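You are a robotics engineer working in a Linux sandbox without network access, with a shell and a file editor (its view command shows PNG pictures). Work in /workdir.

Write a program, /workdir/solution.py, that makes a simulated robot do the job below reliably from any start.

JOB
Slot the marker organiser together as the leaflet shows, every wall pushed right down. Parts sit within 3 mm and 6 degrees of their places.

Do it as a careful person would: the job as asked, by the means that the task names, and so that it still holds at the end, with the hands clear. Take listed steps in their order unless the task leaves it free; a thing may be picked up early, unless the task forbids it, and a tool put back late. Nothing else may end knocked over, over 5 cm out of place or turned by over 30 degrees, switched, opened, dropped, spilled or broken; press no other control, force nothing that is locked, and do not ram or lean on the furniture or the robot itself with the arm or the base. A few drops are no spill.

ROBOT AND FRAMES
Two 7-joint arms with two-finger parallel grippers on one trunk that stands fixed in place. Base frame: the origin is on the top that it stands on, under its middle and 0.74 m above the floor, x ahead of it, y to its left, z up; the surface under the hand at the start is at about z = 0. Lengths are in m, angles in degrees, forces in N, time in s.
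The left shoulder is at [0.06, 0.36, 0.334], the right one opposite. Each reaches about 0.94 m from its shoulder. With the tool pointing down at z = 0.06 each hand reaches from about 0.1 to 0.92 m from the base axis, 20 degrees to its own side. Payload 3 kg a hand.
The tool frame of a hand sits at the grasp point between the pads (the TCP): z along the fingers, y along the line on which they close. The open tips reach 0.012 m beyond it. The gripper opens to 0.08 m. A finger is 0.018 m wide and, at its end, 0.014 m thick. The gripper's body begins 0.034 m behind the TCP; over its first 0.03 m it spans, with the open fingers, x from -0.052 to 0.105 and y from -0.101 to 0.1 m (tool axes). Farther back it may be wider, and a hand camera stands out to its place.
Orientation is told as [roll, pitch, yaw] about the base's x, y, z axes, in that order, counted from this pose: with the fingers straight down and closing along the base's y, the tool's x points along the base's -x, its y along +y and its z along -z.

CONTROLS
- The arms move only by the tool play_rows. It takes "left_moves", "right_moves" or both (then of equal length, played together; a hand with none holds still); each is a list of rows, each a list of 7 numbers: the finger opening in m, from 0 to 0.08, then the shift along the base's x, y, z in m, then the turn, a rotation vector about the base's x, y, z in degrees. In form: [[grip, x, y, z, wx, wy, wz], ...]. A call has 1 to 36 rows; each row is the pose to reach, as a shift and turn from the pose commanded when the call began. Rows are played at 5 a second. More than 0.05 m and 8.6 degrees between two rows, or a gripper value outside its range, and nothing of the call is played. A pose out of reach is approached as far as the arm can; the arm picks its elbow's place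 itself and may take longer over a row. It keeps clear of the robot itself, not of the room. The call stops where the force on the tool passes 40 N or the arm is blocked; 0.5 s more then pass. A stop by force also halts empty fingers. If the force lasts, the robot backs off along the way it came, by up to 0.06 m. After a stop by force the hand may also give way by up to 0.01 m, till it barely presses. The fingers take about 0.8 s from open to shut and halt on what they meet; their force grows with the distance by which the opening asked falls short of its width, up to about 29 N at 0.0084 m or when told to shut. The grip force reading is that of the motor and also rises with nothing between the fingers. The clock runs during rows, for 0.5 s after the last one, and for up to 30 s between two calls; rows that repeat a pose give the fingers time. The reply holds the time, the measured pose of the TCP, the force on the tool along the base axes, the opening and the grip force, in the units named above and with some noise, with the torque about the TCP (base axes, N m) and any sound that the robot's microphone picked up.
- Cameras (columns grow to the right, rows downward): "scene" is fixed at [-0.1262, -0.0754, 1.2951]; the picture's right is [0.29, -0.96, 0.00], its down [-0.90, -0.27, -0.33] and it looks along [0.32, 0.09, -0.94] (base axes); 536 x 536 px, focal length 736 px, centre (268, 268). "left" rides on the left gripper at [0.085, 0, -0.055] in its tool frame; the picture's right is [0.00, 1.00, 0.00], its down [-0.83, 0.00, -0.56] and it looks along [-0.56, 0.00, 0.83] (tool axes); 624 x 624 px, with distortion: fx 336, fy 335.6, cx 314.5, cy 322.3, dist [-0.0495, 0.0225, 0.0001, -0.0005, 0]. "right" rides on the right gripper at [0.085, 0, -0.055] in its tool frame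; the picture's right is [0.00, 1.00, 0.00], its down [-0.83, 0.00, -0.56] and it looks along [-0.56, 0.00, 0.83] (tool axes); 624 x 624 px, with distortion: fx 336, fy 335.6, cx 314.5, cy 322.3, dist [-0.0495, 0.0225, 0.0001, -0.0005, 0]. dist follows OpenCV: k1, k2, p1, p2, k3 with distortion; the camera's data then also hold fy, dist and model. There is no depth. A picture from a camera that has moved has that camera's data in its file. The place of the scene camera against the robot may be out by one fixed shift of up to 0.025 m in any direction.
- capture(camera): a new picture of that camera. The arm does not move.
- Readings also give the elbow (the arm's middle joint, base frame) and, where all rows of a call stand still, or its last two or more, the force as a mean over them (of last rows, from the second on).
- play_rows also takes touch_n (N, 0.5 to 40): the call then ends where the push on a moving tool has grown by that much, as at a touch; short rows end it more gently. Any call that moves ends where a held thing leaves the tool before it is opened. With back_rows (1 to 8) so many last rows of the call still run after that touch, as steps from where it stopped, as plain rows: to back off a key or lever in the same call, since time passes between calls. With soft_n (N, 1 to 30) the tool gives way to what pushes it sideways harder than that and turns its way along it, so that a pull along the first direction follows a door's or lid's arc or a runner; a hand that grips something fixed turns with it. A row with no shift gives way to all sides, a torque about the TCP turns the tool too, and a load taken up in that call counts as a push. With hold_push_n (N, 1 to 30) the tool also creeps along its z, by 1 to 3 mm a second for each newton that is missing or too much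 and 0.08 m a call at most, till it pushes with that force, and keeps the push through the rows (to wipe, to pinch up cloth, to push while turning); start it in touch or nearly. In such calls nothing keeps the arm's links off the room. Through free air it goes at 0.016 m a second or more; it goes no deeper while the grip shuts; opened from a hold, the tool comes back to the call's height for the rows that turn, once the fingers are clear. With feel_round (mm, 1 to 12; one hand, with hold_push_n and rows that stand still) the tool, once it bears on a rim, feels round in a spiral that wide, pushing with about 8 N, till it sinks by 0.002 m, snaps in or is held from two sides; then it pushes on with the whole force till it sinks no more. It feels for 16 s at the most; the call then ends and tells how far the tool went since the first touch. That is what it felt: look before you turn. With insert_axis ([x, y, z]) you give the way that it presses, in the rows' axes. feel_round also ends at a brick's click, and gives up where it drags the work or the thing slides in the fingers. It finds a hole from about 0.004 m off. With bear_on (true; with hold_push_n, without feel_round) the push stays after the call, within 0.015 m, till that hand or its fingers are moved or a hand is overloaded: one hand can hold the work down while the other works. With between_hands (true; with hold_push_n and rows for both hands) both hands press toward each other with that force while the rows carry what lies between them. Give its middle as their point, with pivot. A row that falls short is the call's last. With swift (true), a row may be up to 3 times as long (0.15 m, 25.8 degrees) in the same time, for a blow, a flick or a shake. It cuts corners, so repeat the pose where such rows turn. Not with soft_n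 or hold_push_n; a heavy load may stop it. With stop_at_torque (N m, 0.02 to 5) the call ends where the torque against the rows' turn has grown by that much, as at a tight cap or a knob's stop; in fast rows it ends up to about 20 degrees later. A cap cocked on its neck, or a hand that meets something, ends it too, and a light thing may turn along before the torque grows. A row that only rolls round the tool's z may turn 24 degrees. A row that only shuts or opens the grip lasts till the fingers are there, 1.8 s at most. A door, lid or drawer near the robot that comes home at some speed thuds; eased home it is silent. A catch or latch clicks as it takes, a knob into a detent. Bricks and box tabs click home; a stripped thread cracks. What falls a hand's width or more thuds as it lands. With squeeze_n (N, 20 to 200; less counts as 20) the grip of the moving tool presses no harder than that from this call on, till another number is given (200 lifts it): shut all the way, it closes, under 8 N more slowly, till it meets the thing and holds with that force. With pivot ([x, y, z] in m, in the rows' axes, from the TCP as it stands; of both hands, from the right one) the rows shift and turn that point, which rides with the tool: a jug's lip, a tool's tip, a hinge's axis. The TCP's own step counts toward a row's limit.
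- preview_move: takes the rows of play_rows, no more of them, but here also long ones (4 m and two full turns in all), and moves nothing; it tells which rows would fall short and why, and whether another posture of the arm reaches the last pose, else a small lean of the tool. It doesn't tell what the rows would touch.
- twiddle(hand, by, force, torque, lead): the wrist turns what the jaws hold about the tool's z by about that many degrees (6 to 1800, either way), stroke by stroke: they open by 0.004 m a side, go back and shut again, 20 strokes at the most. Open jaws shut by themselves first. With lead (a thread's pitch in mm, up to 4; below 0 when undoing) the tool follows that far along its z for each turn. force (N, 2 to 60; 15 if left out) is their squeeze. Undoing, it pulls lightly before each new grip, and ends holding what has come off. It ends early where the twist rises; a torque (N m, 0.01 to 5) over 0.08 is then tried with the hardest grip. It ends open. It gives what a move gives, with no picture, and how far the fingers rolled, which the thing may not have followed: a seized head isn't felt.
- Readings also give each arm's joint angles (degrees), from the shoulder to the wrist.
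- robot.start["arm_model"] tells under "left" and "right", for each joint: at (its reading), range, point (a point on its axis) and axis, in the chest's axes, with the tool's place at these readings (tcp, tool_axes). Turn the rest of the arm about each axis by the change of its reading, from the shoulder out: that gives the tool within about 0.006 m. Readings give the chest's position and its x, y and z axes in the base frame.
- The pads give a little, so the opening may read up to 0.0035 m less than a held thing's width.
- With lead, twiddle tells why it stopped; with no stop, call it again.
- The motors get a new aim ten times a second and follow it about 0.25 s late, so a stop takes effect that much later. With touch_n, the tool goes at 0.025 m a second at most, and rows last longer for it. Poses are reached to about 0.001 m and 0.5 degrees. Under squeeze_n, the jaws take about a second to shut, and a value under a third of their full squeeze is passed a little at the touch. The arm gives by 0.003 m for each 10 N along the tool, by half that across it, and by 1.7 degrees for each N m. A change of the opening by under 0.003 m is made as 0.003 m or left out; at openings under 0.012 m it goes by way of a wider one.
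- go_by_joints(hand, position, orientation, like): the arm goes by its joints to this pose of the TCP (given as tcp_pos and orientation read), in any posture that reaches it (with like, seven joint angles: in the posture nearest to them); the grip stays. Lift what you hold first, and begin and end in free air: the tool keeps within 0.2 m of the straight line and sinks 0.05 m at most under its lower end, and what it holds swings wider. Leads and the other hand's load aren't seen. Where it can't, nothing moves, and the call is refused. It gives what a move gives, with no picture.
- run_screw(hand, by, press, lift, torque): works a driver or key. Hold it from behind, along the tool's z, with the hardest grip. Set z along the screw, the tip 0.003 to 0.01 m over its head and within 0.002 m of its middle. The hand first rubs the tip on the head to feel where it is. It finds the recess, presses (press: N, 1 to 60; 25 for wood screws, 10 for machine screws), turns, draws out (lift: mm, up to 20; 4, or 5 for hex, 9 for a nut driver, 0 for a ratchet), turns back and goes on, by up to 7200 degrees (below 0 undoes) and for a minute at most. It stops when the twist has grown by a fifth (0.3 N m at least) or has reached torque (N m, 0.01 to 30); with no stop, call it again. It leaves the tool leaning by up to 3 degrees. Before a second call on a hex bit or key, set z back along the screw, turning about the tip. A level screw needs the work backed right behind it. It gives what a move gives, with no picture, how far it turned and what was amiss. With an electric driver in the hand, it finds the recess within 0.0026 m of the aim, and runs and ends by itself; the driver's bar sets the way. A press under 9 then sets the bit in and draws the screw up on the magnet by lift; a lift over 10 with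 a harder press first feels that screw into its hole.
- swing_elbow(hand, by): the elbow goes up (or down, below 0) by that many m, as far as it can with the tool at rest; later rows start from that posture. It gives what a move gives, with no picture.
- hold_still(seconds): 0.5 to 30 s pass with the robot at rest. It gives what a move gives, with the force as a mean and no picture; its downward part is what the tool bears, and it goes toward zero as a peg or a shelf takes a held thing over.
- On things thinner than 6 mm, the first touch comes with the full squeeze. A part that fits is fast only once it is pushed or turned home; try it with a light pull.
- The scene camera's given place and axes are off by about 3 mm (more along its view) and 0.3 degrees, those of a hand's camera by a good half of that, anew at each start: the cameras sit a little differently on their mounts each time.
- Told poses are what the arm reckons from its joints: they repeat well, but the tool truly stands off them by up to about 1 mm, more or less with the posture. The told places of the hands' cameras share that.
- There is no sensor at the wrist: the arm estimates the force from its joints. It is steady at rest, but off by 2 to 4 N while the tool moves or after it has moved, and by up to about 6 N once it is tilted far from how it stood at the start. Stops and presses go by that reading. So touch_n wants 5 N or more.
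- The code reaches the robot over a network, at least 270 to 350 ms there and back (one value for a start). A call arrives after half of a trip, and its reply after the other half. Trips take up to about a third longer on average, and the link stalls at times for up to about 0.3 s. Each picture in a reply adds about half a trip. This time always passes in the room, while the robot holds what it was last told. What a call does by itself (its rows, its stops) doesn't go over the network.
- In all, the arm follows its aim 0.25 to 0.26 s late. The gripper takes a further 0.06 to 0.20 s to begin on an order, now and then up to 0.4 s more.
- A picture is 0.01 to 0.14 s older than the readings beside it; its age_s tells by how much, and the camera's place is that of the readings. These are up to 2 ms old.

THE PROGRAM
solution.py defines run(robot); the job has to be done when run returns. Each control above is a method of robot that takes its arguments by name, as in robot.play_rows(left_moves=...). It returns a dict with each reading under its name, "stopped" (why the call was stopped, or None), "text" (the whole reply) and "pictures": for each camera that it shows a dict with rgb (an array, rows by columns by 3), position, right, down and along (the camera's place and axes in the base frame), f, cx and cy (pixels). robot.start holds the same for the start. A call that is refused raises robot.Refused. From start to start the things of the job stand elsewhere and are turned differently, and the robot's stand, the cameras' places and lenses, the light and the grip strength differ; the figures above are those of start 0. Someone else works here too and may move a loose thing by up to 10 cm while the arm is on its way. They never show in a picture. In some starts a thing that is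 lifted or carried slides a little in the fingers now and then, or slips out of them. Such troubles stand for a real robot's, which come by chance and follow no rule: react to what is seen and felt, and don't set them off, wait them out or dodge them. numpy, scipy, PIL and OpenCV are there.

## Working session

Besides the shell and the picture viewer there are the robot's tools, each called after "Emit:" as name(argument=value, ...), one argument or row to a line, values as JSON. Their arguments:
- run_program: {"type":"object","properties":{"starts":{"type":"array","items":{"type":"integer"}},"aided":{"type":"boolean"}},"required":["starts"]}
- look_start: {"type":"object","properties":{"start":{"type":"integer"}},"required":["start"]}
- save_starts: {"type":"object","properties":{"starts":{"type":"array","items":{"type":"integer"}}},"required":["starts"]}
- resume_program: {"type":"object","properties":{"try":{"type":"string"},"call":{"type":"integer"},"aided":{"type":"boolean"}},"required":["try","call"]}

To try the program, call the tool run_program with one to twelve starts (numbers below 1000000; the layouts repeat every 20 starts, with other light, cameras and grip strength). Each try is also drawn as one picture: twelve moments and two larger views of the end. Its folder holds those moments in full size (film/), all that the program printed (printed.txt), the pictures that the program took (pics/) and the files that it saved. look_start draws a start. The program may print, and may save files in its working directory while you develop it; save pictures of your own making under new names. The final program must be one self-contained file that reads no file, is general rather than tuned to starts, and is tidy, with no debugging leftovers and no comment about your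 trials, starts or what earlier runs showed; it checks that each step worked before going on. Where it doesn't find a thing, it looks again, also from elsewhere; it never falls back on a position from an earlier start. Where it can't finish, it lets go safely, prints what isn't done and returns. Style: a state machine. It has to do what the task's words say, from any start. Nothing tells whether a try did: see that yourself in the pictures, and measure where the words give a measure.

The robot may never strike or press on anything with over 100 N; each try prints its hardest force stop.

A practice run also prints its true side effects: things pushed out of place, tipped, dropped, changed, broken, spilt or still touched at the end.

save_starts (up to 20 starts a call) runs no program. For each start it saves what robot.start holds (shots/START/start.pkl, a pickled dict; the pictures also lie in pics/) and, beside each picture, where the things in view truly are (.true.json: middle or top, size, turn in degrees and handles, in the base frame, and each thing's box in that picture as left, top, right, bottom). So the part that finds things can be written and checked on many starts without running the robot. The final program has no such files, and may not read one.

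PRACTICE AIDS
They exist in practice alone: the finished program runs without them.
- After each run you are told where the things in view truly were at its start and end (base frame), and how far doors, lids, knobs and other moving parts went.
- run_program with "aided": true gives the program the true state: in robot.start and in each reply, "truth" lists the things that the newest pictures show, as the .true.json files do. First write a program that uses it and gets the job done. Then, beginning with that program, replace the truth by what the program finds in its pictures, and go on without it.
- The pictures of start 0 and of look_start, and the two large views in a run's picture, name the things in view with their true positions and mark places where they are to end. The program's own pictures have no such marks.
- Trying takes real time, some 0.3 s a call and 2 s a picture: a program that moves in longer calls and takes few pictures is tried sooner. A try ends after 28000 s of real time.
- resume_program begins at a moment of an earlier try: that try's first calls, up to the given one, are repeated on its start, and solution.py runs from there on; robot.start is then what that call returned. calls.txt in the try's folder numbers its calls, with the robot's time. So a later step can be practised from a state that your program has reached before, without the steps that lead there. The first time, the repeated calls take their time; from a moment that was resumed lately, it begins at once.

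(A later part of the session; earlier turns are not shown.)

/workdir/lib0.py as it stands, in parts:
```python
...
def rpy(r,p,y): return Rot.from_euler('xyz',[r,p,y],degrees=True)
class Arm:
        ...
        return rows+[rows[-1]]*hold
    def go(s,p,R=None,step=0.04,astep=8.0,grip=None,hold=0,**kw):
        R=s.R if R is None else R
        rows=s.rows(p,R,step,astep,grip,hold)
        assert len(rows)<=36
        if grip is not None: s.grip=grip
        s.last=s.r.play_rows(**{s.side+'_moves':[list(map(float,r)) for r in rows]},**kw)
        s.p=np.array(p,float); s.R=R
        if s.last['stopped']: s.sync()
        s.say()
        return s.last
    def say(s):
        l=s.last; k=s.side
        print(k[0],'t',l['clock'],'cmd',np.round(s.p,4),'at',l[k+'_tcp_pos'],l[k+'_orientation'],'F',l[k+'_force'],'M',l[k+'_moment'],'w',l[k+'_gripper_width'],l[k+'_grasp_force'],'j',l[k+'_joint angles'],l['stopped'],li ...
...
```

Emit:
run_program(
  starts=[4],
  aided=true,
)

```text
start 4: the program ran to its end; ended at 61 s after 38 calls; force stops 0; side effects: none; picture: runs/004_start4/film.png
truly, at the start (base frame, m): yellow long wall middle [0.361, 0.272, 0.034], turned -90.0 degrees; orange long wall middle [0.237, 0.272, 0.041], turned -90.0 degrees; red long wall middle [0.423, 0.272, 0.048], turned -90.0 degrees; blue long wall middle [0.299, 0.272, 0.055], turned -90.0 degrees; sloping cross wall middle [0.315, -0.088, 0.052], turned 0.0 degrees; sloping cross wall middle [0.315, -0.128, 0.052], turned -180.0 degrees; sloping cross wall middle [0.315, -0.168, 0.052], turned 0.0 degrees; sloping cross wall middle [0.315, -0.208, 0.052], turned 0.0 degrees; sloping cross wall middle [0.315, -0.248, 0.052], turned -180.0 degrees; organiser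 leaflet middle [0.629, 0.0, 0.133], turned -91.0 degrees; organiser work board middle [0.355, 0.05, 0.012], turned -90.0 degrees; grooved organiser base middle [0.315, 0.05, 0.019], turned -90.0 degrees
truly, at the end (base frame, m): yellow long wall middle [0.361, 0.272, 0.034], turned -90.0 degrees; orange long wall middle [0.237, 0.272, 0.041], turned -90.0 degrees; red long wall middle [0.423, 0.272, 0.048], turned -90.0 degrees; blue long wall middle [0.299, 0.283, 0.055], turned -90.0 degrees; sloping cross wall middle [0.315, -0.088, 0.052], turned 0.0 degrees; sloping cross wall middle [0.315, -0.128, 0.052], turned -180.0 degrees; sloping cross wall middle [0.315, -0.168, 0.052], turned 0.0 degrees; sloping cross wall middle [0.315, -0.208, 0.052], turned 0.0 degrees; sloping cross wall middle [0.315, -0.248, 0.052], turned -180.0 degrees; grooved organiser base middle [0.315, 0.05, 0.019], turned -90.0 degrees; organiser work board middle [0.355, 0.05, 0.012], turned -90.0 degrees; organiser leaflet middle [0.629, 0.0, 0.133], turned -91.0 degrees
22.8, 86.5, -20.7, 51.9, 74.0] None []
r t 28.0 cmd [0.2663 0.272  0.1189] at [0.2676, 0.2716, 0.119] [0.4, -15.0, -0.3] F [0.9, -1.3, 1.0] M [0.19, 0.32, 0.07] w 0.0801 0.1 j [60.3, 35.5, 15.3, 102.7, -34.8, 43.3, 98.5] None []
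r t 30.4 cmd [0.3  0.2  0.26] at [0.3002, 0.1993, 0.2593] [0.4, 0.0, 0.2] F [-0.2, -0.5, 0.7] M [0.08, -0.03, 0.14] w 0.0801 0.1 j [42.6, 15.8, 25.7, 110.7, -8.1, 54.9, 72.0] None []
r t 34.4 cmd [ 0.42 -0.35  0.3 ] at [0.4197, -0.3509, 0.2999] [0.4, 0.0, 0.2] F [-1.6, -0.5, 1.6] M [-0.06, 0.11, -0.04] w 0.0801 0.1 j [11.9, -32.1, -10.4, 154.4, -6.0, 57.3, 6.2] None []
l t 37.8 cmd [0.36 0.1  0.26] at [0.36, 0.0993, 0.2597] [0.1, 0.3, -90.0] F [0.0, 1.2, -1.4] M [-0.25, 0.11, -0.17] w 0.0801 0.0 j [34.9, -20.5, 6.3, 151.8, 2.5, 48.7, -50.9] None []
l t 40.1 cmd [ 0.315  -0.0512  0.1137] at [0.3149, -0.0515, 0.1137] [0.1, -34.8, -89.8] F [-0.4, -1.3, -0.2] M [0.05, -0.08, 0.04] w 0.0801 0.0 j [55.4, 12.3, 5.6, 141.4, 107.4, 15.6, -133.0] None []
l t 41.8 cmd [ 0.315  -0.0912  0.1037] at [0.3146, -0.091, 0.1045] [0.2, -34.6, -89.8] F [-1.1, 0.4, 2.8] M [0.16, 0.03, 0.07] w 0.0797 0.1 j [57.2, 17.8, 6.9, 134.8, 107.8, 13.1, -131.3] None []
l t 44.6 cmd [0.36 0.05 0.26] at [0.3603, 0.0506, 0.2596] [-0.1, -0.2, -89.8] F [2.0, -2.2, -2.4] M [0.21, 0.22, -0.06] w 0.0801 0.1 j [50.7, -14.4, -4.9, 146.1, -1.4, 48.2, -42.9] None []
l t 47.9 cmd [0.315 0.05  0.2  ] at [0.315, 0.0499, 0.2002] [0.1, -0.1, 0.1] F [1.8, -1.1, 0.2] M [0.07, 0.02, -0.01] w 0.0801 0.1 j [40.7, -12.5, 10.4, 154.6, 3.4, 37.8, 48.3] None []
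l t 49.5 cmd [0.315 0.05  0.2  ] at [0.315, 0.0499, 0.2002] [0.1, -0.1, -0.1] F [1.7, -1.2, 0.4] M [0.08, 0.0, -0.01] w 0.0801 0.0 j [40.7, -12.5, 10.4, 154.6, 3.4, 37.8, 48.0] None []
l t 52.2 cmd [0.315 0.05  0.2  ] at [0.315, 0.0499, 0.2001] [0.1, -0.1, -0.1] F [1.8, -1.1, 0.3] M [0.07, 0.01, -0.01] w 0.0304 0.0 j [40.7, -12.5, 10.4, 154.6, 3.4, 37.8, 48.0] None []
l t 54.7 cmd [0.315 0.05  0.2  ] at [0.315, 0.0499, 0.2001] [0.1, -0.1, -0.1] F [1.8, -1.1, 0.3] M [0.08, 0.01, 0.0] w 0.0048 0.0 j [40.7, -12.5, 10.4, 154.6, 3.4, 37.7, 48.0] None []
r t 58.7 cmd [ 0.315 -0.13   0.2  ] at [0.3149, -0.1296, 0.2001] [0.1, 0.2, 90.1] F [-1.3, -2.5, 2.3] M [0.28, -0.01, 0.13] w 0.0801 0.0 j [47.2, -23.0, -5.8, 164.5, -3.8, 38.6, -45.3] None []
r t 60.5 cmd [ 0.315 -0.15   0.16 ] at [0.3153, -0.1504, 0.1605] [0.0, -30.2, 89.9] F [-1.6, -1.5, 0.9] M [0.25, -0.01, -0.17] w 0.0801 0.1 j [62.4, -22.0, -25.7, 172.9, 60.5, 16.6, -110.2] None []
```

```bash
cd /workdir; python3 -c "
import pickle,numpy as np,cv2
D='runs/004_start4'
def g(n): return np.rot90(pickle.load(open(f'{D}/{n}.pkl','rb'))['pic']['rgb'][:,:,::-1],2).copy()
for n in 'g0 g1 g2 g3 h0 red0 blue0 cross0 cross1 f80 other'.split():
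    d=pickle.load(open(f'{D}/{n}.pkl','rb')); print(n,d['reply']['clock'],[t['centre'] for t in d['truth'] if 'blue' in t['name']])
cv2.imwrite('my/a.png',np.vstack([np.hstack([g(n) for n in r]) for r in (('g1','g3','h0'),('red0','blue0','cross1'),('f30','f4','other'))]))
"; cut -c1-130 runs/004_start4/printed.txt | sed -n 10,14p
```

```text
r t 20.2 cmd [0.315  0.1863 0.0889] at [0.3145, 0.1862, 0.0887] [0.2, -14.5, 90.1] F [-1.0, -3.7, 1.2] M [0.25, -0.05, -0.14] w 0.
r t 23.9 cmd [0.315 0.05  0.25 ] at [0.3152, 0.0492, 0.25] [0.2, 0.0, -0.1] F [-1.5, -1.8, -0.1] M [0.12, 0.14, 0.06] w 0.0801 0.0
r t 26.2 cmd [0.385 0.272 0.115] at [0.3845, 0.2717, 0.1155] [-0.1, 0.1, 0.1] F [-0.9, -2.8, 0.7] M [0.28, 0.1, 0.06] w 0.0801 0.0
r t 28.0 cmd [0.2663 0.272  0.1189] at [0.2676, 0.2716, 0.119] [0.4, -15.0, -0.3] F [0.9, -1.3, 1.0] M [0.19, 0.32, 0.07] w 0.0801
r t 30.4 cmd [0.3  0.2  0.26] at [0.3002, 0.1993, 0.2593] [0.4, 0.0, 0.2] F [-0.2, -0.5, 0.7] M [0.08, -0.03, 0.14] w 0.0801 0.1 jTraceback (most recent call last):
  File "<string>", line 6, in <module>
    d=pickle.load(open(f'{D}/{n}.pkl','rb')); print(n,d['reply']['clock'],[t['centre'] for t in d['truth'] if 'blue' in t['name']])
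                                                      ~~~~~~~~~~^^^^^^^^^
KeyError: 'clock'
```

View /workdir/my/a.png

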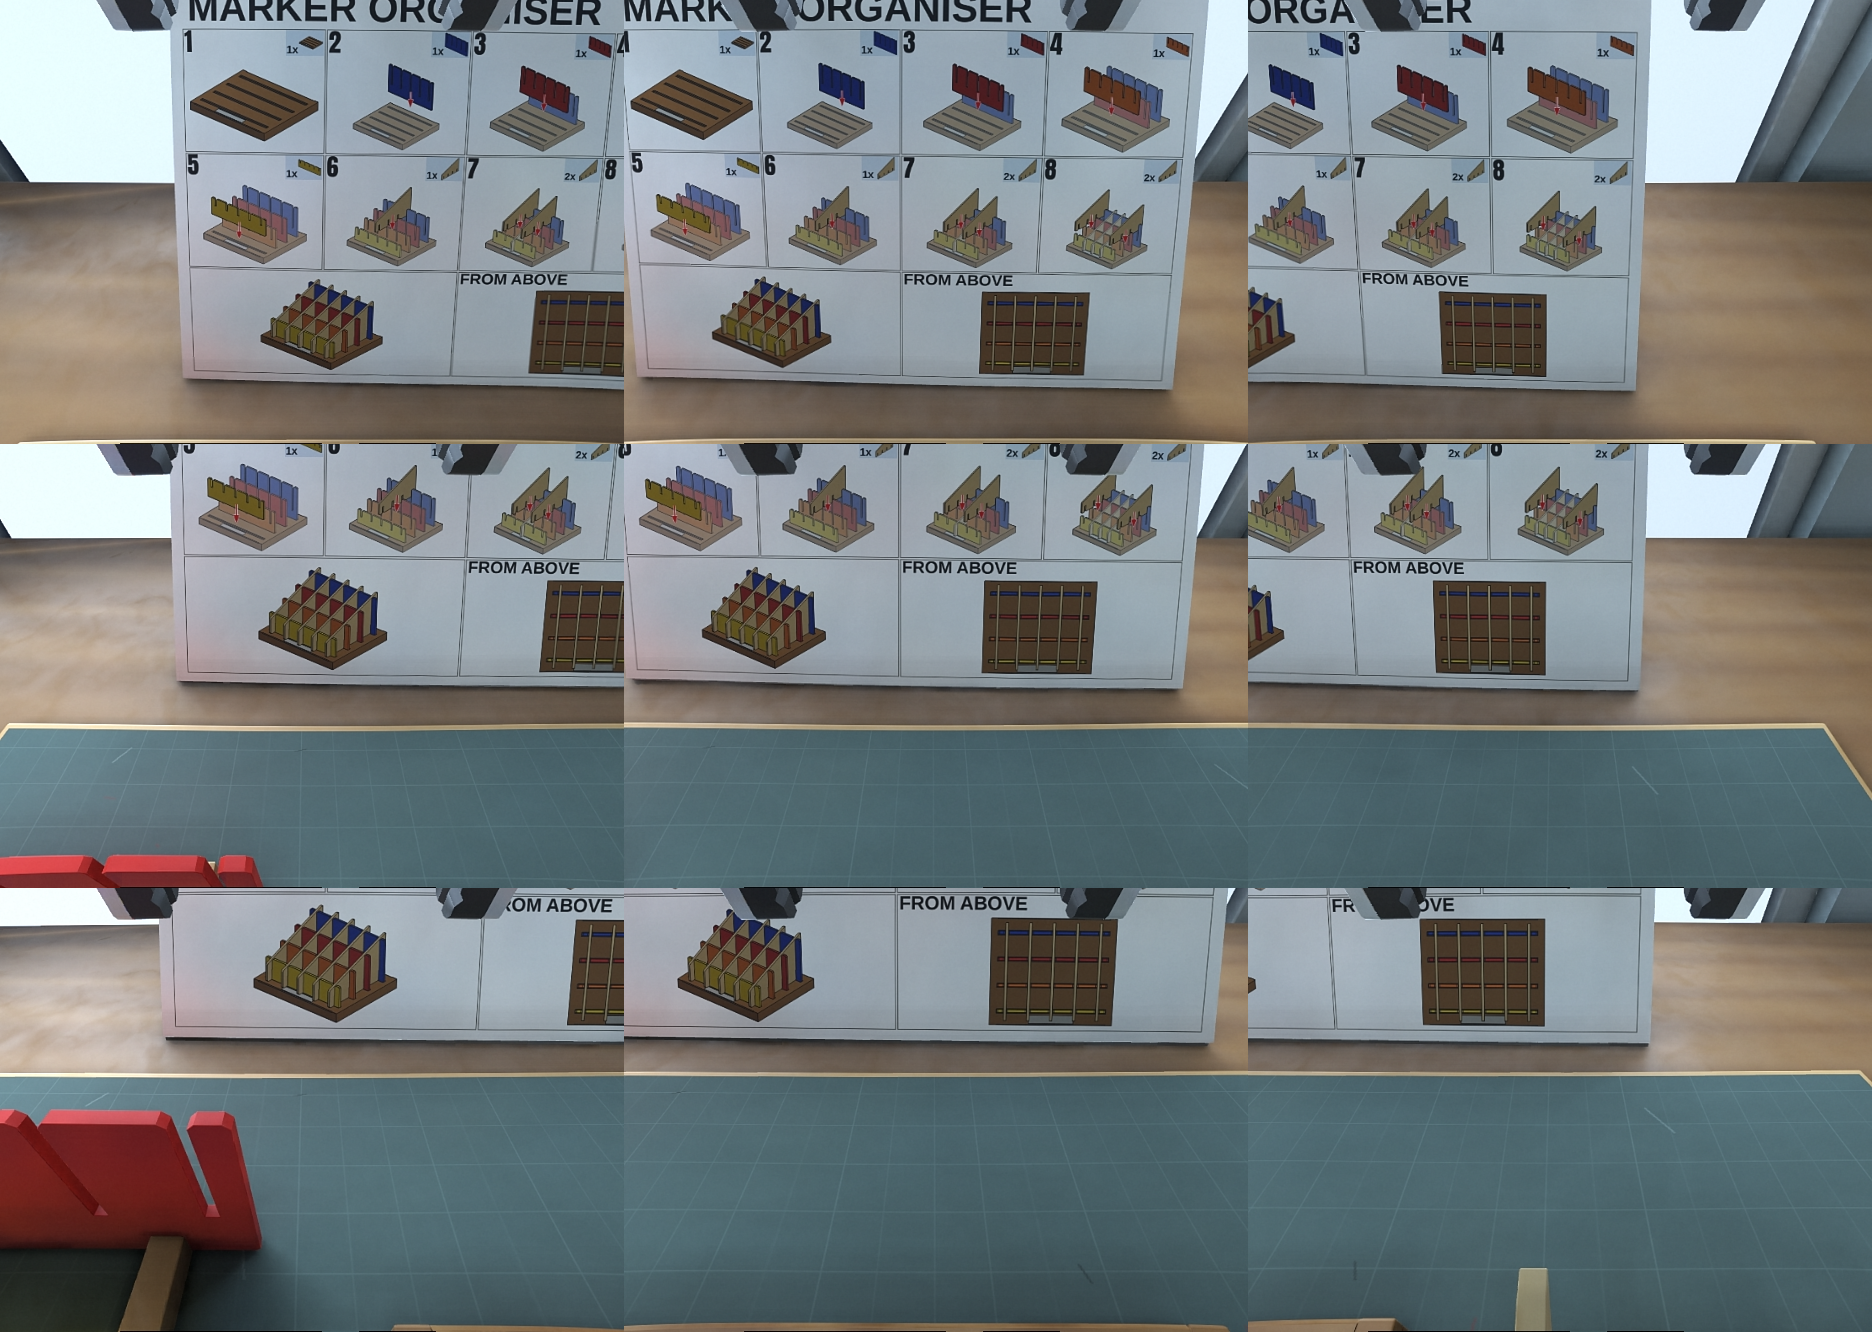

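```bash
cd /workdir; python3 -c "
import pickle,numpy as np,cv2
D='runs/004_start4'
def g(n): return np.rot90(pickle.load(open(f'{D}/{n}.pkl','rb'))['pic']['rgb'][:,:,::-1],2).copy()
for n in 'g3 h0 red0'.split():
    d=pickle.load(open(f'{D}/{n}.pkl','rb')); print(n,d['reply'],[t['centre'] for t in d['truth'] if 'blue' in t['name']])
cv2.imwrite('my/c.png',np.vstack([np.hstack([g(n) for n in r]) for r in (('g1','g3','red0'),('blue0','cross1','f4'))]))
"
```

```text
g3 {'stopped': None, 'text': 'taken', 'taken': '', 'truth': [{'name': 'yellow long wall', 'centre': [0.361, 0.272, 0.034], 'size': [0.17, 0.004, 0.049], 'yaw': -90.0, 'tilt': 0, 'foot_top_z': [0.009, 0.058]}, {'name': 'orange long wall', 'centre': [0.237, 0.272, 0.041], 'size': [0.17, 0.004, 0.063], 'yaw': -90.0, 'tilt': 0, 'foot_top_z': [0.009, 0.072]}, {'name': 'red long wall', 'centre': [0.423, 0.272, 0.048], 'size': [0.17, 0.004, 0.077], 'yaw': -90.0, 'tilt': 0, 'foot_top_z': [0.009, 0.086]}, {'name': 'blue long wall', 'centre': [0.299, 0.272, 0.055], 'size': [0.17, 0.004, 0.091], 'yaw': -90.0, 'tilt': 0, 'foot_top_z': [0.009, 0.1]}, {'name': 'sloping cross wall', 'centre': [0.315, -0.088, 0.052], 'size': [0.15, 0.004, 0.087], 'yaw': 0.0, 'tilt': 0, 'foot_top_z': [0.009, 0.096]}, {'name': 'sloping cross wall', 'centre': [0.315, -0.128, 0.052], 'size': [0.15, 0.004, 0.087], 'yaw': -180.0, 'tilt': 0, 'foot_top_z': [0.009, 0.096]}, {'name': 'sloping cross wall', 'centre': [0.315, -0.168, 0.052], 'size': [0.15, 0.004, 0.087], 'yaw': 0.0, 'tilt': 0, 'foot_top_z': [0.009, 0.096]}, {'name': 'sloping cross wall', 'centre': [0.315, -0.208, 0.052], 'size': [0.15, 0.004, 0.087], 'yaw': 0.0, 'tilt': 0, 'foot_top_z': [0.009, 0.096]}, {'name': 'sloping cross wall', 'centre': [0.315, -0.248, 0.052], 'size': [0.15, 0.004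, 0.087], 'yaw': -180.0, 'tilt': 0, 'foot_top_z': [0.009, 0.096]}, {'name': 'organiser work board', 'centre': [0.355, 0.05, 0.012], 'size': [0.64, 0.31, 0.023], 'yaw': -90.0, 'tilt': 0, 'foot_top_z': [0.0, 0.023]}, {'name': 'grooved organiser base', 'centre': [0.315, 0.05, 0.019], 'size': [0.192, 0.164, 0.02], 'yaw': -90.0, 'tilt': 0, 'foot_top_z': [0.009, 0.029]}, {'name': 'organiser leaflet', 'centre': [0.629, 0.0, 0.133], 'size': [0.42, 0.193, 0.265], 'yaw': -91.0, 'tilt': 0, 'foot_top_z': [0.0, 0.265]}]} [[0.299, 0.272, 0.055]]
h0 {'stopped': None, 'text': 'taken', 'taken': '', 'truth': [{'name': 'yellow long wall', 'centre': [0.361, 0.272, 0.034], 'size': [0.17, 0.004, 0.049], 'yaw': -90.0, 'tilt': 0, 'foot_top_z': [0.009, 0.058]}, {'name': 'orange long wall', 'centre': [0.237, 0.272, 0.041], 'size': [0.17, 0.004, 0.063], 'yaw': -90.0, 'tilt': 0, 'foot_top_z': [0.009, 0.072]}, {'name': 'red long wall', 'centre': [0.423, 0.272, 0.048], 'size': [0.17, 0.004, 0.077], 'yaw': -90.0, 'tilt': 0, 'foot_top_z': [0.009, 0.086]}, {'name': 'blue long wall', 'centre': [0.297, 0.282, 0.055], 'size': [0.17, 0.004, 0.091], 'yaw': -90.0, 'tilt': 2, 'foot_top_z': [0.009, 0.1]}, {'name': 'sloping cross wall', 'centre': [0.315, -0.088, 0.052], 'size': [0.15, 0.004, 0.087], 'yaw': 0.0, 'tilt': 0, 'foot_top_z': [0.009, 0.096]}, {'name': 'sloping cross wall', 'centre': [0.315, -0.128, 0.052], 'size': [0.15, 0.004, 0.087], 'yaw': -180.0, 'tilt': 0, 'foot_top_z': [0.009, 0.096]}, {'name': 'sloping cross wall', 'centre': [0.315, -0.168, 0.052], 'size': [0.15, 0.004, 0.087], 'yaw': 0.0, 'tilt': 0, 'foot_top_z': [0.009, 0.096]}, {'name': 'sloping cross wall', 'centre': [0.315, -0.208, 0.052], 'size': [0.15, 0.004, 0.087], 'yaw': 0.0, 'tilt': 0, 'foot_top_z': [0.009, 0.096]}, {'name': 'sloping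 cross wall', 'centre': [0.315, -0.248, 0.052], 'size': [0.15, 0.004, 0.087], 'yaw': -180.0, 'tilt': 0, 'foot_top_z': [0.009, 0.096]}, {'name': 'grooved organiser base', 'centre': [0.315, 0.05, 0.019], 'size': [0.192, 0.164, 0.02], 'yaw': -90.0, 'tilt': 0, 'foot_top_z': [0.009, 0.029]}, {'name': 'organiser work board', 'centre': [0.355, 0.05, 0.012], 'size': [0.64, 0.31, 0.023], 'yaw': -90.0, 'tilt': 0, 'foot_top_z': [0.0, 0.023]}, {'name': 'organiser leaflet', 'centre': [0.629, 0.0, 0.133], 'size': [0.42, 0.193, 0.265], 'yaw': -91.0, 'tilt': 0, 'foot_top_z': [0.0, 0.265]}]} [[0.297, 0.282, 0.055]]
red0 {'stopped': None, 'text': 'taken', 'taken': '', 'truth': [{'name': 'yellow long wall', 'centre': [0.361, 0.272, 0.034], 'size': [0.17, 0.004, 0.049], 'yaw': -90.0, 'tilt': 0, 'foot_top_z': [0.009, 0.058]}, {'name': 'orange long wall', 'centre': [0.237, 0.272, 0.041], 'size': [0.17, 0.004, 0.063], 'yaw': -90.0, 'tilt': 0, 'foot_top_z': [0.009, 0.072]}, {'name': 'red long wall', 'centre': [0.423, 0.272, 0.048], 'size': [0.17, 0.004, 0.077], 'yaw': -90.0, 'tilt': 0, 'foot_top_z': [0.009, 0.086]}, {'name': 'blue long wall', 'centre': [0.299, 0.283, 0.055], 'size': [0.17, 0.004, 0.091], 'yaw': -90.0, 'tilt': 0, 'foot_top_z': [0.009, 0.1]}, {'name': 'sloping cross wall', 'centre': [0.315, -0.088, 0.052], 'size': [0.15, 0.004, 0.087], 'yaw': 0.0, 'tilt': 0, 'foot_top_z': [0.009, 0.096]}, {'name': 'sloping cross wall', 'centre': [0.315, -0.128, 0.052], 'size': [0.15, 0.004, 0.087], 'yaw': -180.0, 'tilt': 0, 'foot_top_z': [0.009, 0.096]}, {'name': 'sloping cross wall', 'centre': [0.315, -0.168, 0.052], 'size': [0.15, 0.004, 0.087], 'yaw': 0.0, 'tilt': 0, 'foot_top_z': [0.009, 0.096]}, {'name': 'sloping cross wall', 'centre': [0.315, -0.208, 0.052], 'size': [0.15, 0.004, 0.087], 'yaw':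 0.0, 'tilt': 0, 'foot_top_z': [0.009, 0.096]}, {'name': 'sloping cross wall', 'centre': [0.315, -0.248, 0.052], 'size': [0.15, 0.004, 0.087], 'yaw': -180.0, 'tilt': 0, 'foot_top_z': [0.009, 0.096]}, {'name': 'organiser work board', 'centre': [0.355, 0.05, 0.012], 'size': [0.64, 0.31, 0.023], 'yaw': -90.0, 'tilt': 0, 'foot_top_z': [0.0, 0.023]}, {'name': 'grooved organiser base', 'centre': [0.315, 0.05, 0.019], 'size': [0.192, 0.164, 0.02], 'yaw': -90.0, 'tilt': 0, 'foot_top_z': [0.009, 0.029]}, {'name': 'organiser leaflet', 'centre': [0.629, 0.0, 0.133], 'size': [0.42, 0.193, 0.265], 'yaw': -91.0, 'tilt': 0, 'foot_top_z': [0.0, 0.265]}]} [[0.299, 0.283, 0.055]]
```

View /workdir/my/c.png

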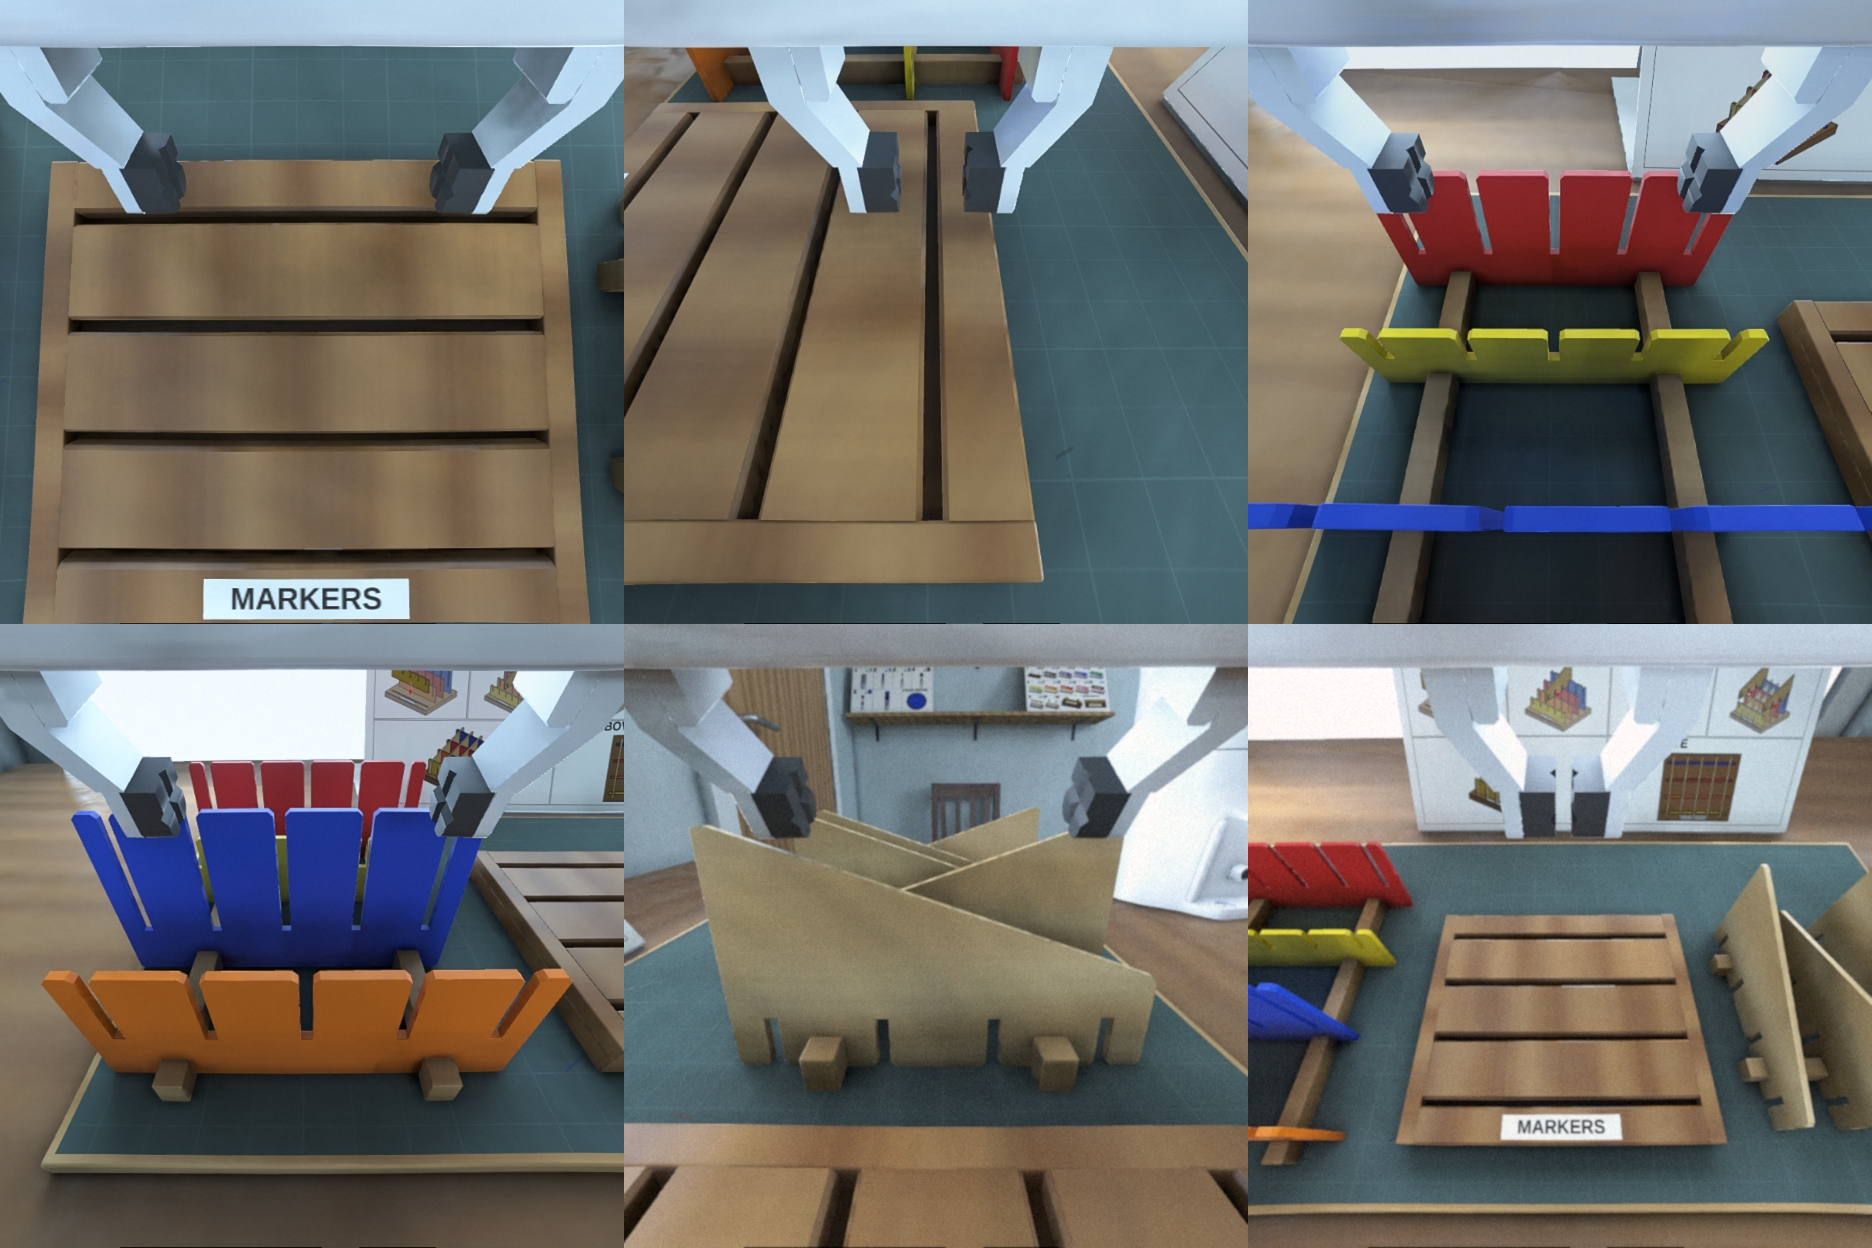

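```bash
cd /workdir; cat > tools.py <<'EOF'
import pickle,numpy as np,cv2
def load(p): return pickle.load(open(p,'rb'))
def proj(pic,P):
    P=np.asarray(P,float); d=P-pic['position']
    x=d@pic['right']; y=d@pic['down']; z=d@pic['along']
    x=x/z; y=y/z
    k=pic.get('dist')
    if k is not None:
        r2=x*x+y*y; q=1+k[0]*r2+k[1]*r2*r2+k[4]*r2**3
        x,y=x*q+2*k[2]*x*y+k[3]*(r2+2*x*x), y*q+k[2]*(r2+2*y*y)+2*k[3]*x*y
    return np.stack([pic['f']*x+pic['cx'],pic.get('fy',pic['f'])*y+pic['cy']],-1)
def rect(pic,o,u,v,ur,vr,s=5,grid=10):
    a=np.arange(ur[0]*s,ur[1]*s)/s/1000; b=np.arange(vr[1]*s,vr[0]*s,-1)/s/1000
    P=np.array(o)+a[None,:,None]*np.array(u)+b[:,None,None]*np.array(v)
    uv=proj(pic,P).astype(np.float32)
    im=cv2.remap(pic['rgb'][:,:,::-1],uv[...,0],uv[...,1],cv2.INTER_CUBIC)
    if grid:
        for g in range(int(np.ceil(ur[0]/grid))*grid,ur[1],grid):
            c=int((g-ur[0])*s); cv2.line(im,(c,0),(c,10),(255,255,255),1); cv2.putText(im,str(g),(c-10,22),0,0.35,(255,255,255),1)
            for h in range(int(np.ceil(vr[0]/grid))*grid,vr[1],grid): cv2.circle(im,(c,int((vr[1]-h)*s)),1,(255,255,255),-1)
        for g in range(int(np.ceil(vr[0]/grid))*grid,vr[1],grid):
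            c=int((vr[1]-g)*s); cv2.putText(im,str(g),(0,c+3),0,0.35,(255,255,255),1)
    return im
EOF
python3 -c "
from tools import *
D='runs/004_start4/'
g=lambda n: load(D+n+'.pkl')['pic']
a=rect(g('cross1'),[0.315,-0.086,0.009],[1,0,0],[0,0,1],(-95,95),(-5,95))
b=rect(g('blue0'),[0.235,0.272,0.009],[0,1,0],[0,0,1],(-95,95),(-5,70))
c=rect(g('blue0'),[0.297,0.283,0.009],[0,1,0],[0,0,1],(-95,95),(-5,95))
d=rect(g('g1'),[0.315,0.05,0.029],[0,1,0],[1,0,0],(-100,100),(-88,87))
e=rect(g('g3'),[0.315,0.05,0.029],[0,1,0],[1,0,0],(-100,100),(-10,90))
cv2.imwrite('my/c.png',np.hstack([np.vstack([a,b,c]),np.vstack([d,e])]))
"
```

```text
(no output)
```

View /workdir/my/c.png

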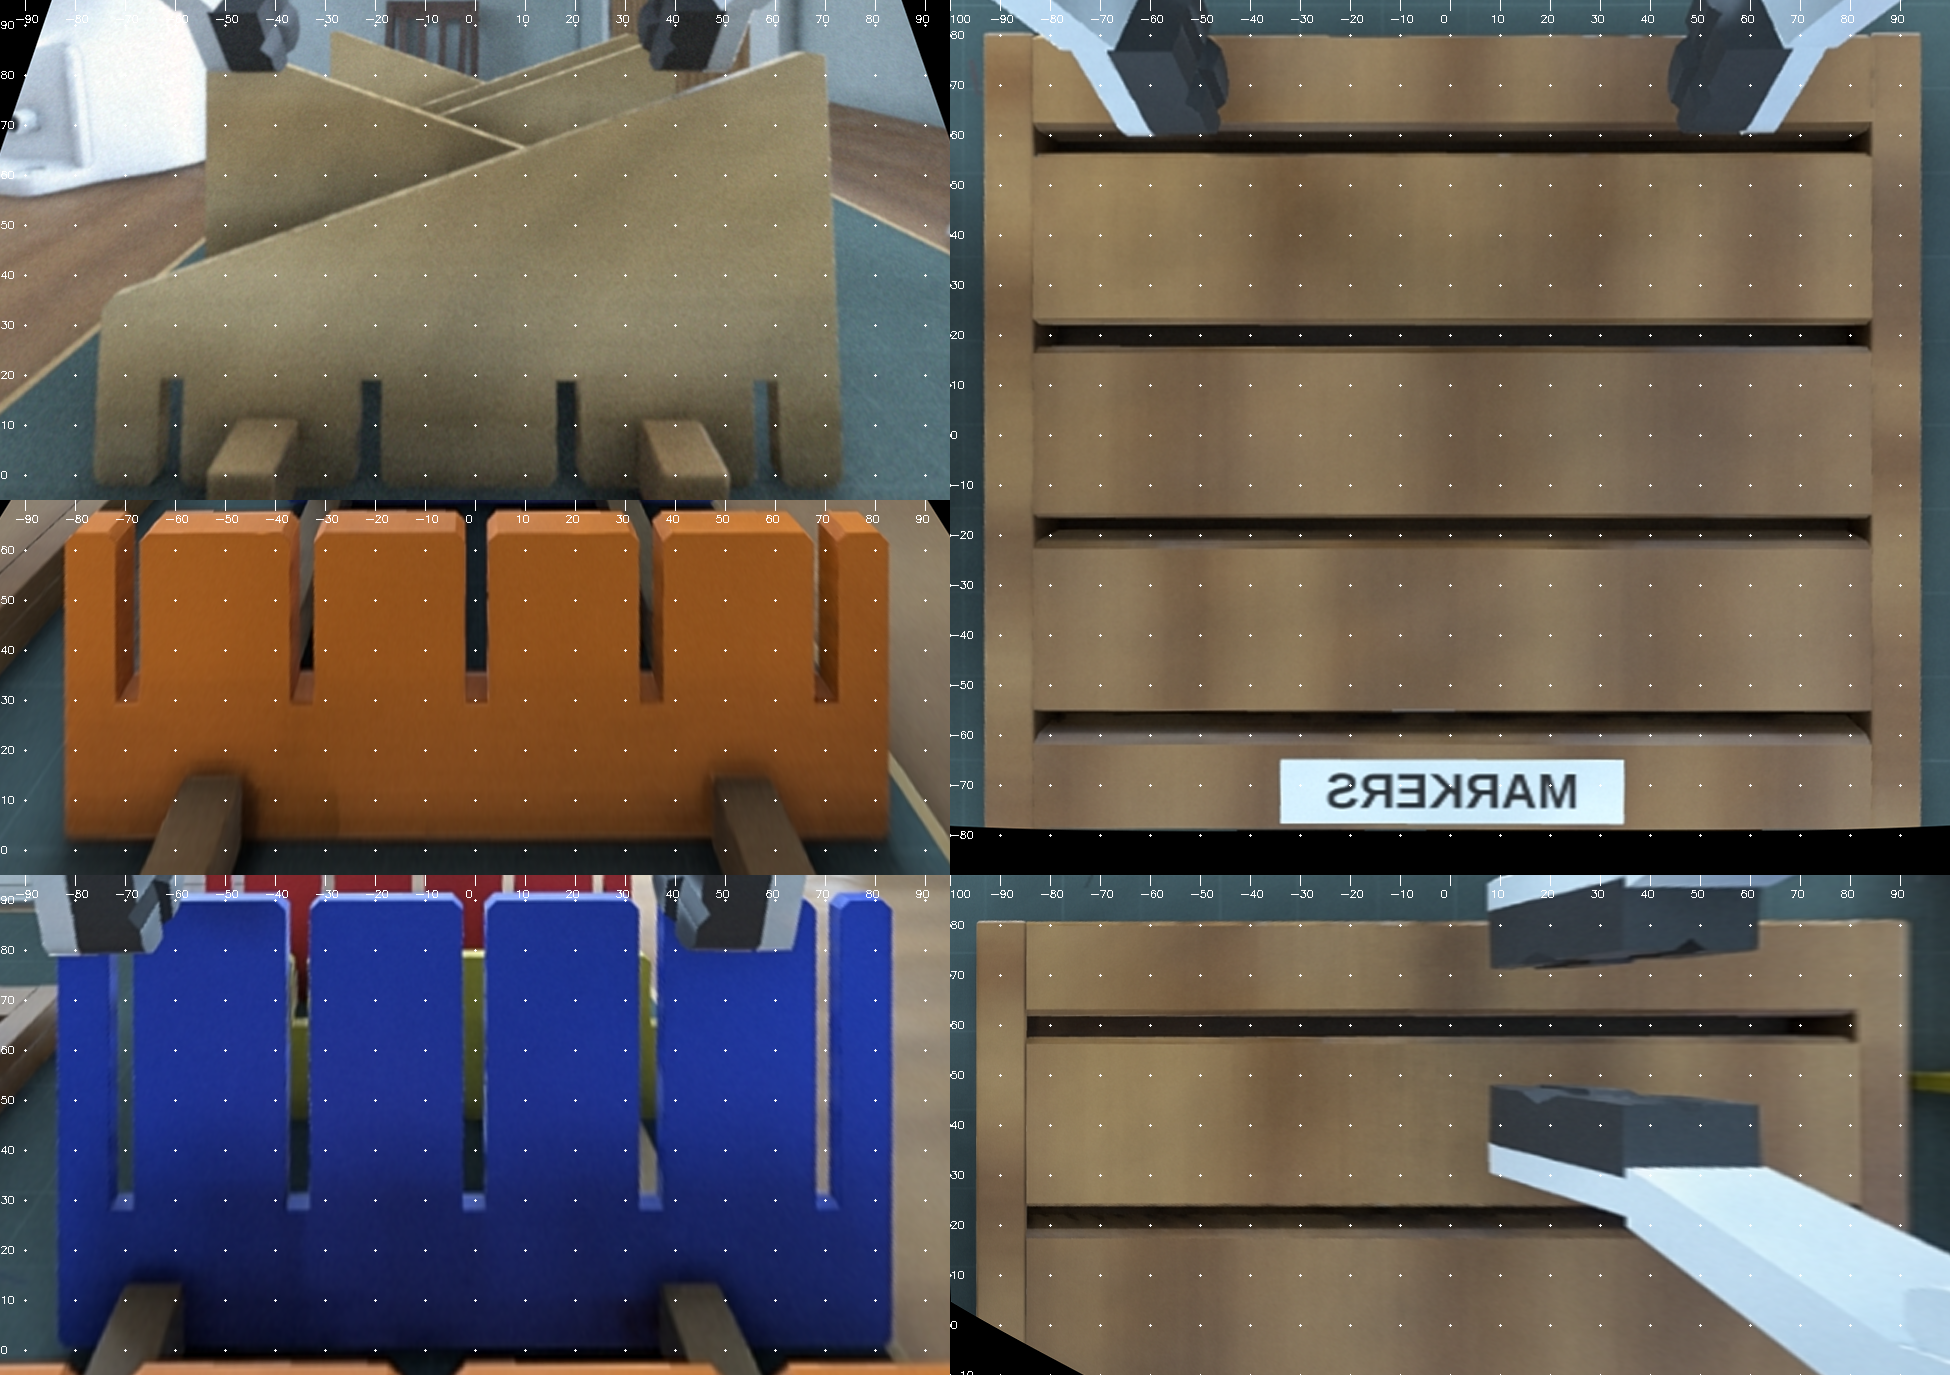

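```bash
cd /workdir; python3 - <<'EOF'
s=open('lib0.py').read()
s=s[:s.index("    def say(s):")]+'''    def say(s,tag=''):
        l=s.last; k=s.side
        e=(np.array(l[k+'_tcp_pos'])-s.p)*1000
        print(k[0],tag,l['clock'],l[k+'_tcp_pos'],'e',np.round(e,1),l[k+'_orientation'],'F',l[k+'_force'],'M',l[k+'_moment'],'w',l[k+'_gripper_width'],l[k+'_grasp_force'],l['stopped'] or '',l.get('sound',''))
    def snap(s,name,cam=None):
        r=s.r.capture(camera=cam or s.side)
        pic=r['pictures'][cam or s.side]
        pickle.dump({'pic':pic,'truth':r.get('truth'),'reply':{k:v for k,v in s.last.items() if k!='pictures'}},open(name+'.pkl','wb'))
        return r.get('truth')
'''
s=s.replace("grip=None,hold=0,**kw):","grip=None,hold=0,tag=None,**kw):").replace("        s.say()\n","        if tag: s.say(tag)\n")
open('lib0.py','w').write(s)
EOF
cat lib0.py > solution.py; cat >> solution.py <<'EOF'
def show(T,name,near):
    c=[t for t in T if name in t['name']]
    c.sort(key=lambda t:np.linalg.norm(np.array(t['centre'][:2])-near[:2]))
    b=[t for t in T if 'base' in t['name']]
    print('    TRUE',[(t['centre'],t['yaw'],t['tilt'],t['foot_top_z']) for t in c[:1]],[(t['centre'],t['yaw']) for t in b])
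def run(robot):
    L=Arm(robot,'left'); R=Arm(robot,'right')
    T=robot.start['truth']
    L.go([0.42,0.50,0.38],rpy(0,0,0))
    R.go([0.42,-0.19,0.36],rpy(0,0,0))
    R.go([0.33,0.0,0.25],rpy(0,0,0)); T=R.snap('top')
    B=np.array([t for t in T if 'base' in t['name']][0]['centre'])
    A=R
    for name,h,gx,dep in (('blue',.091,.06,.008),('red',.077,.02,.008),('orange',.063,-.02,.003),('yellow',.049,-.06,.003)):
        w=np.array([t for t in T if name in t['name']][0]['centre'])
        zg=0.009+h-dep
        A.go([w[0],w[1],0.16],rpy(0,0,90),grip=0.022); A.snap(name+'_rack')
        A.go([w[0],w[1],zg],step=0.02,tag='at '+name); A.snap(name+'_open')
        A.go(A.p,grip=0.0,tag='shut'); show(A.snap(name+'_shut'),name,A.p)
        A.go([w[0],w[1],zg+0.115],step=0.02); show(A.snap(name+'_up'),name,A.p)
        A.go([B[0]+gx,B[1],zg+0.115],step=0.03)
        A.go([B[0]+gx,B[1],zg+0.025],step=0.015,tag='hover'); show(A.snap(name+'_hover'),name,A.p)
        A.go([B[0]+gx,B[1],zg+0.002],step=0.003,touch_n=10,tag='down'); 
        if name=='blue': print(A.last['text'].split('left_tcp')[0])
        show(A.snap(name+'_down'),name,A.p)
        A.go(A.p,grip=0.02,tag='open')
        A.go([A.p[0],A.p[1],0.17],step=0.02); show(A.snap(name+'_done'),name,A.p)
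    R.go([0.40,-0.3,0.3],rpy(0,0,0))
    R.go([0.42,-0.52,0.38],rpy(0,0,0))
    A=L
    A.go([0.33,0.1,0.25],rpy(0,0,0))
    cw=sorted([t for t in T if 'cross' in t['name']],key=lambda t:-t['centre'][1])
    for i,(t,gy) in enumerate(zip(cw,(0,.036,-.036,.072,-.072))):
        w=np.array(t['centre']); name=f'c{i}'
        yaw=0 if abs(t['yaw'])<90 else -179.99
        zg=0.009+0.054
        A.go([w[0],w[1],0.17],rpy(0,0,yaw),grip=0.018); A.snap(name+'_rack')
        A.go([w[0],w[1],zg],step=0.02,tag='at '+name); A.snap(name+'_open')
        A.go(A.p,grip=0.0,tag='shut'); show(A.snap(name+'_shut'),'cross',A.p)
        A.go([w[0],w[1],zg+0.125],step=0.02); show(A.snap(name+'_up'),'cross',A.p)
        A.go([B[0],B[1]+gy,zg+0.125],rpy(0,0,0),step=0.03)
        A.go([B[0],B[1]+gy,zg+0.107],step=0.015,tag='hover'); show(A.snap(name+'_hover'),'cross',A.p)
        A.go([B[0],B[1]+gy,zg+0.05],step=0.004,touch_n=10,tag='mid'); show(A.snap(name+'_mid'),'cross',A.p)
        A.go([B[0],B[1]+gy,zg+0.012],step=0.004,touch_n=10,tag='down'); show(A.snap(name+'_down'),'cross',A.p)
        A.go(A.p,grip=0.016,tag='open')
        A.go([A.p[0],A.p[1],0.18],step=0.02); show(A.snap(name+'_done'),'cross',A.p)
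EOF
```

```text
(no output)
```

Emit:
run_program(
  starts=[4],
  aided=true,
)

```text
start 4: the program ran to its end; ended at 229 s after 161 calls; force stops 0; side effects: none; picture: runs/005_start4/film.png
truly, at the start (base frame, m): yellow long wall middle [0.361, 0.272, 0.034], turned -90.0 degrees; orange long wall middle [0.237, 0.272, 0.041], turned -90.0 degrees; red long wall middle [0.423, 0.272, 0.048], turned -90.0 degrees; blue long wall middle [0.299, 0.272, 0.055], turned -90.0 degrees; sloping cross wall middle [0.315, -0.088, 0.052], turned 0.0 degrees; sloping cross wall middle [0.315, -0.128, 0.052], turned -180.0 degrees; sloping cross wall middle [0.315, -0.168, 0.052], turned 0.0 degrees; sloping cross wall middle [0.315, -0.208, 0.052], turned 0.0 degrees; sloping cross wall middle [0.315, -0.248, 0.052], turned -180.0 degrees; organiser leaflet middle [0.629, 0.0, 0.133], turned -91.0 degrees; organiser work board middle [0.355, 0.05, 0.012], turned -90.0 degrees; grooved organiser base middle [0.315, 0.05, 0.019], turned -90.0 degrees
truly, at the end (base frame, m): yellow long wall middle [0.256, 0.112, 0.046], turned -88.0 degrees; orange long wall middle [0.237, 0.293, 0.041], turned -90.0 degrees; red long wall middle [0.34, 0.116, 0.061], turned -88.0 degrees; blue long wall middle [0.379, 0.116, 0.067], turned -88.0 degrees; sloping cross wall middle [0.319, 0.117, 0.127], turned 0.0 degrees; sloping cross wall middle [0.315, -0.128, 0.052], turned 180.0 degrees; sloping cross wall middle [0.315, -0.168, 0.052], turned 0.0 degrees; sloping cross wall middle [0.315, 0.109, 0.132], turned -3.0 degrees; sloping cross wall middle [0.315, -0.02, 0.052], turned 0.0 degrees; organiser work board middle [0.355, 0.05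, 0.012], turned -90.0 degrees; grooved organiser base middle [0.315, 0.114, 0.019], turned -88.0 degrees; organiser leaflet middle [0.629, 0.0, 0.133], turned -91.0 degrees
[-0.7, -1.0, -0.4] F [-0.4, -9.0, 4.5] M [-0.31, 0.07, -0.31] w 0.0041 44.8  
    TRUE [([0.315, 0.12, 0.162], 0.0, 3, [0.118, 0.206])] [([0.316, 0.113, 0.022], -88.0)]
l mid 190.6 [0.3165, 0.1182, 0.1644] e [0. 0. 0.] [-1.7, -2.0, -1.0] F [-1.0, -8.0, 1.6] M [-0.19, -0.02, -0.22] w 0.0041 45.1 stopped in row 5 (left hand): the force on the tool changed by as much as was asked; the commanded pose now lies on the row's line, as far along as the tool got 
    TRUE [([0.317, 0.117, 0.154], -1.0, 4, [0.108, 0.2])] [([0.316, 0.114, 0.019], -88.0)]
l down 192.6 [0.3168, 0.1179, 0.163] e [0. 0. 0.] [-1.6, -2.6, -1.0] F [1.0, -7.0, -0.4] M [-0.06, 0.09, -0.15] w 0.0041 45.0 stopped in row 3 (left hand): the force on the tool changed by as much as was asked; the commanded pose now lies on the row's line, as far along as the tool got 
    TRUE [([0.318, 0.117, 0.153], -1.0, 5, [0.105, 0.201])] [([0.315, 0.114, 0.019], -88.0)]
l open 194.8 [0.3166, 0.1183, 0.1627] e [-0.2  0.4 -0.3] [-1.5, -2.5, -1.2] F [-0.6, -3.1, -1.5] M [0.36, -0.03, 0.17] w 0.016 0.0  
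    TRUE [([0.319, 0.117, 0.127], 0.0, 5, [0.077, 0.177])] [([0.315, 0.114, 0.019], -88.0)]
l at c4 204.3 [0.3147, -0.2468, 0.0626] e [-0.3  1.2 -0.4] [0.5, 0.6, -179.5] F [2.2, -1.4, 1.0] M [0.04, 0.26, 0.0] w 0.019 0.0  
l shut 206.2 [0.3147, -0.2471, 0.0626] e [-0.3  0.9 -0.4] [0.5, 0.6, -179.7] F [3.5, -2.3, 1.1] M [-0.04, 0.37, -0.12] w 0.0041 45.2  
    TRUE [([0.315, -0.247, 0.053], -180.0, 1, [0.009, 0.096])] [([0.315, 0.114, 0.019], -88.0)]
    TRUE [([0.315, -0.247, 0.177], -179.0, 0, [0.134, 0.221])] [([0.315, 0.114, 0.019], -88.0)]
l hover 216.3 [0.3147, -0.0207, 0.169] e [-0.3  1.3 -1. ] [0.3, 0.8, 0.4] F [0.4, -2.2, -1.2] M [0.17, 0.07, -0.07] w 0.0041 44.2  
    TRUE [([0.314, -0.021, 0.159], 0.0, 0, [0.116, 0.203])] [([0.315, 0.114, 0.019], -88.0)]
l mid 220.7 [0.3145, -0.021, 0.112] e [-0.5  1.  -1. ] [0.3, 0.8, 0.4] F [2.2, -1.8, 0.6] M [0.12, 0.22, 0.0] w 0.0041 44.9  
    TRUE [([0.314, -0.021, 0.102], 0.0, 0, [0.058, 0.146])] [([0.315, 0.114, 0.019], -88.0)]
l down 224.2 [0.3151, -0.0209, 0.0746] e [ 0.1  1.1 -0.4] [0.3, 0.7, 0.5] F [1.0, -0.2, 0.5] M [-0.16, 0.13, 0.1] w 0.0041 45.0  
    TRUE [([0.315, -0.021, 0.064], 0.0, 0, [0.021, 0.108])] [([0.315, 0.114, 0.019], -88.0)]
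l open 225.9 [0.315, -0.0209, 0.0744] e [ 0.   1.1 -0.6] [0.2, 0.8, 0.4] F [0.7, -0.3, 0.8] M [-0.15, 0.09, 0.09] w 0.016 0.1  
    TRUE [([0.315, -0.02, 0.052], 0.0, 0, [0.009, 0.096])] [([0.315, 0.114, 0.019], -88.0)]
```

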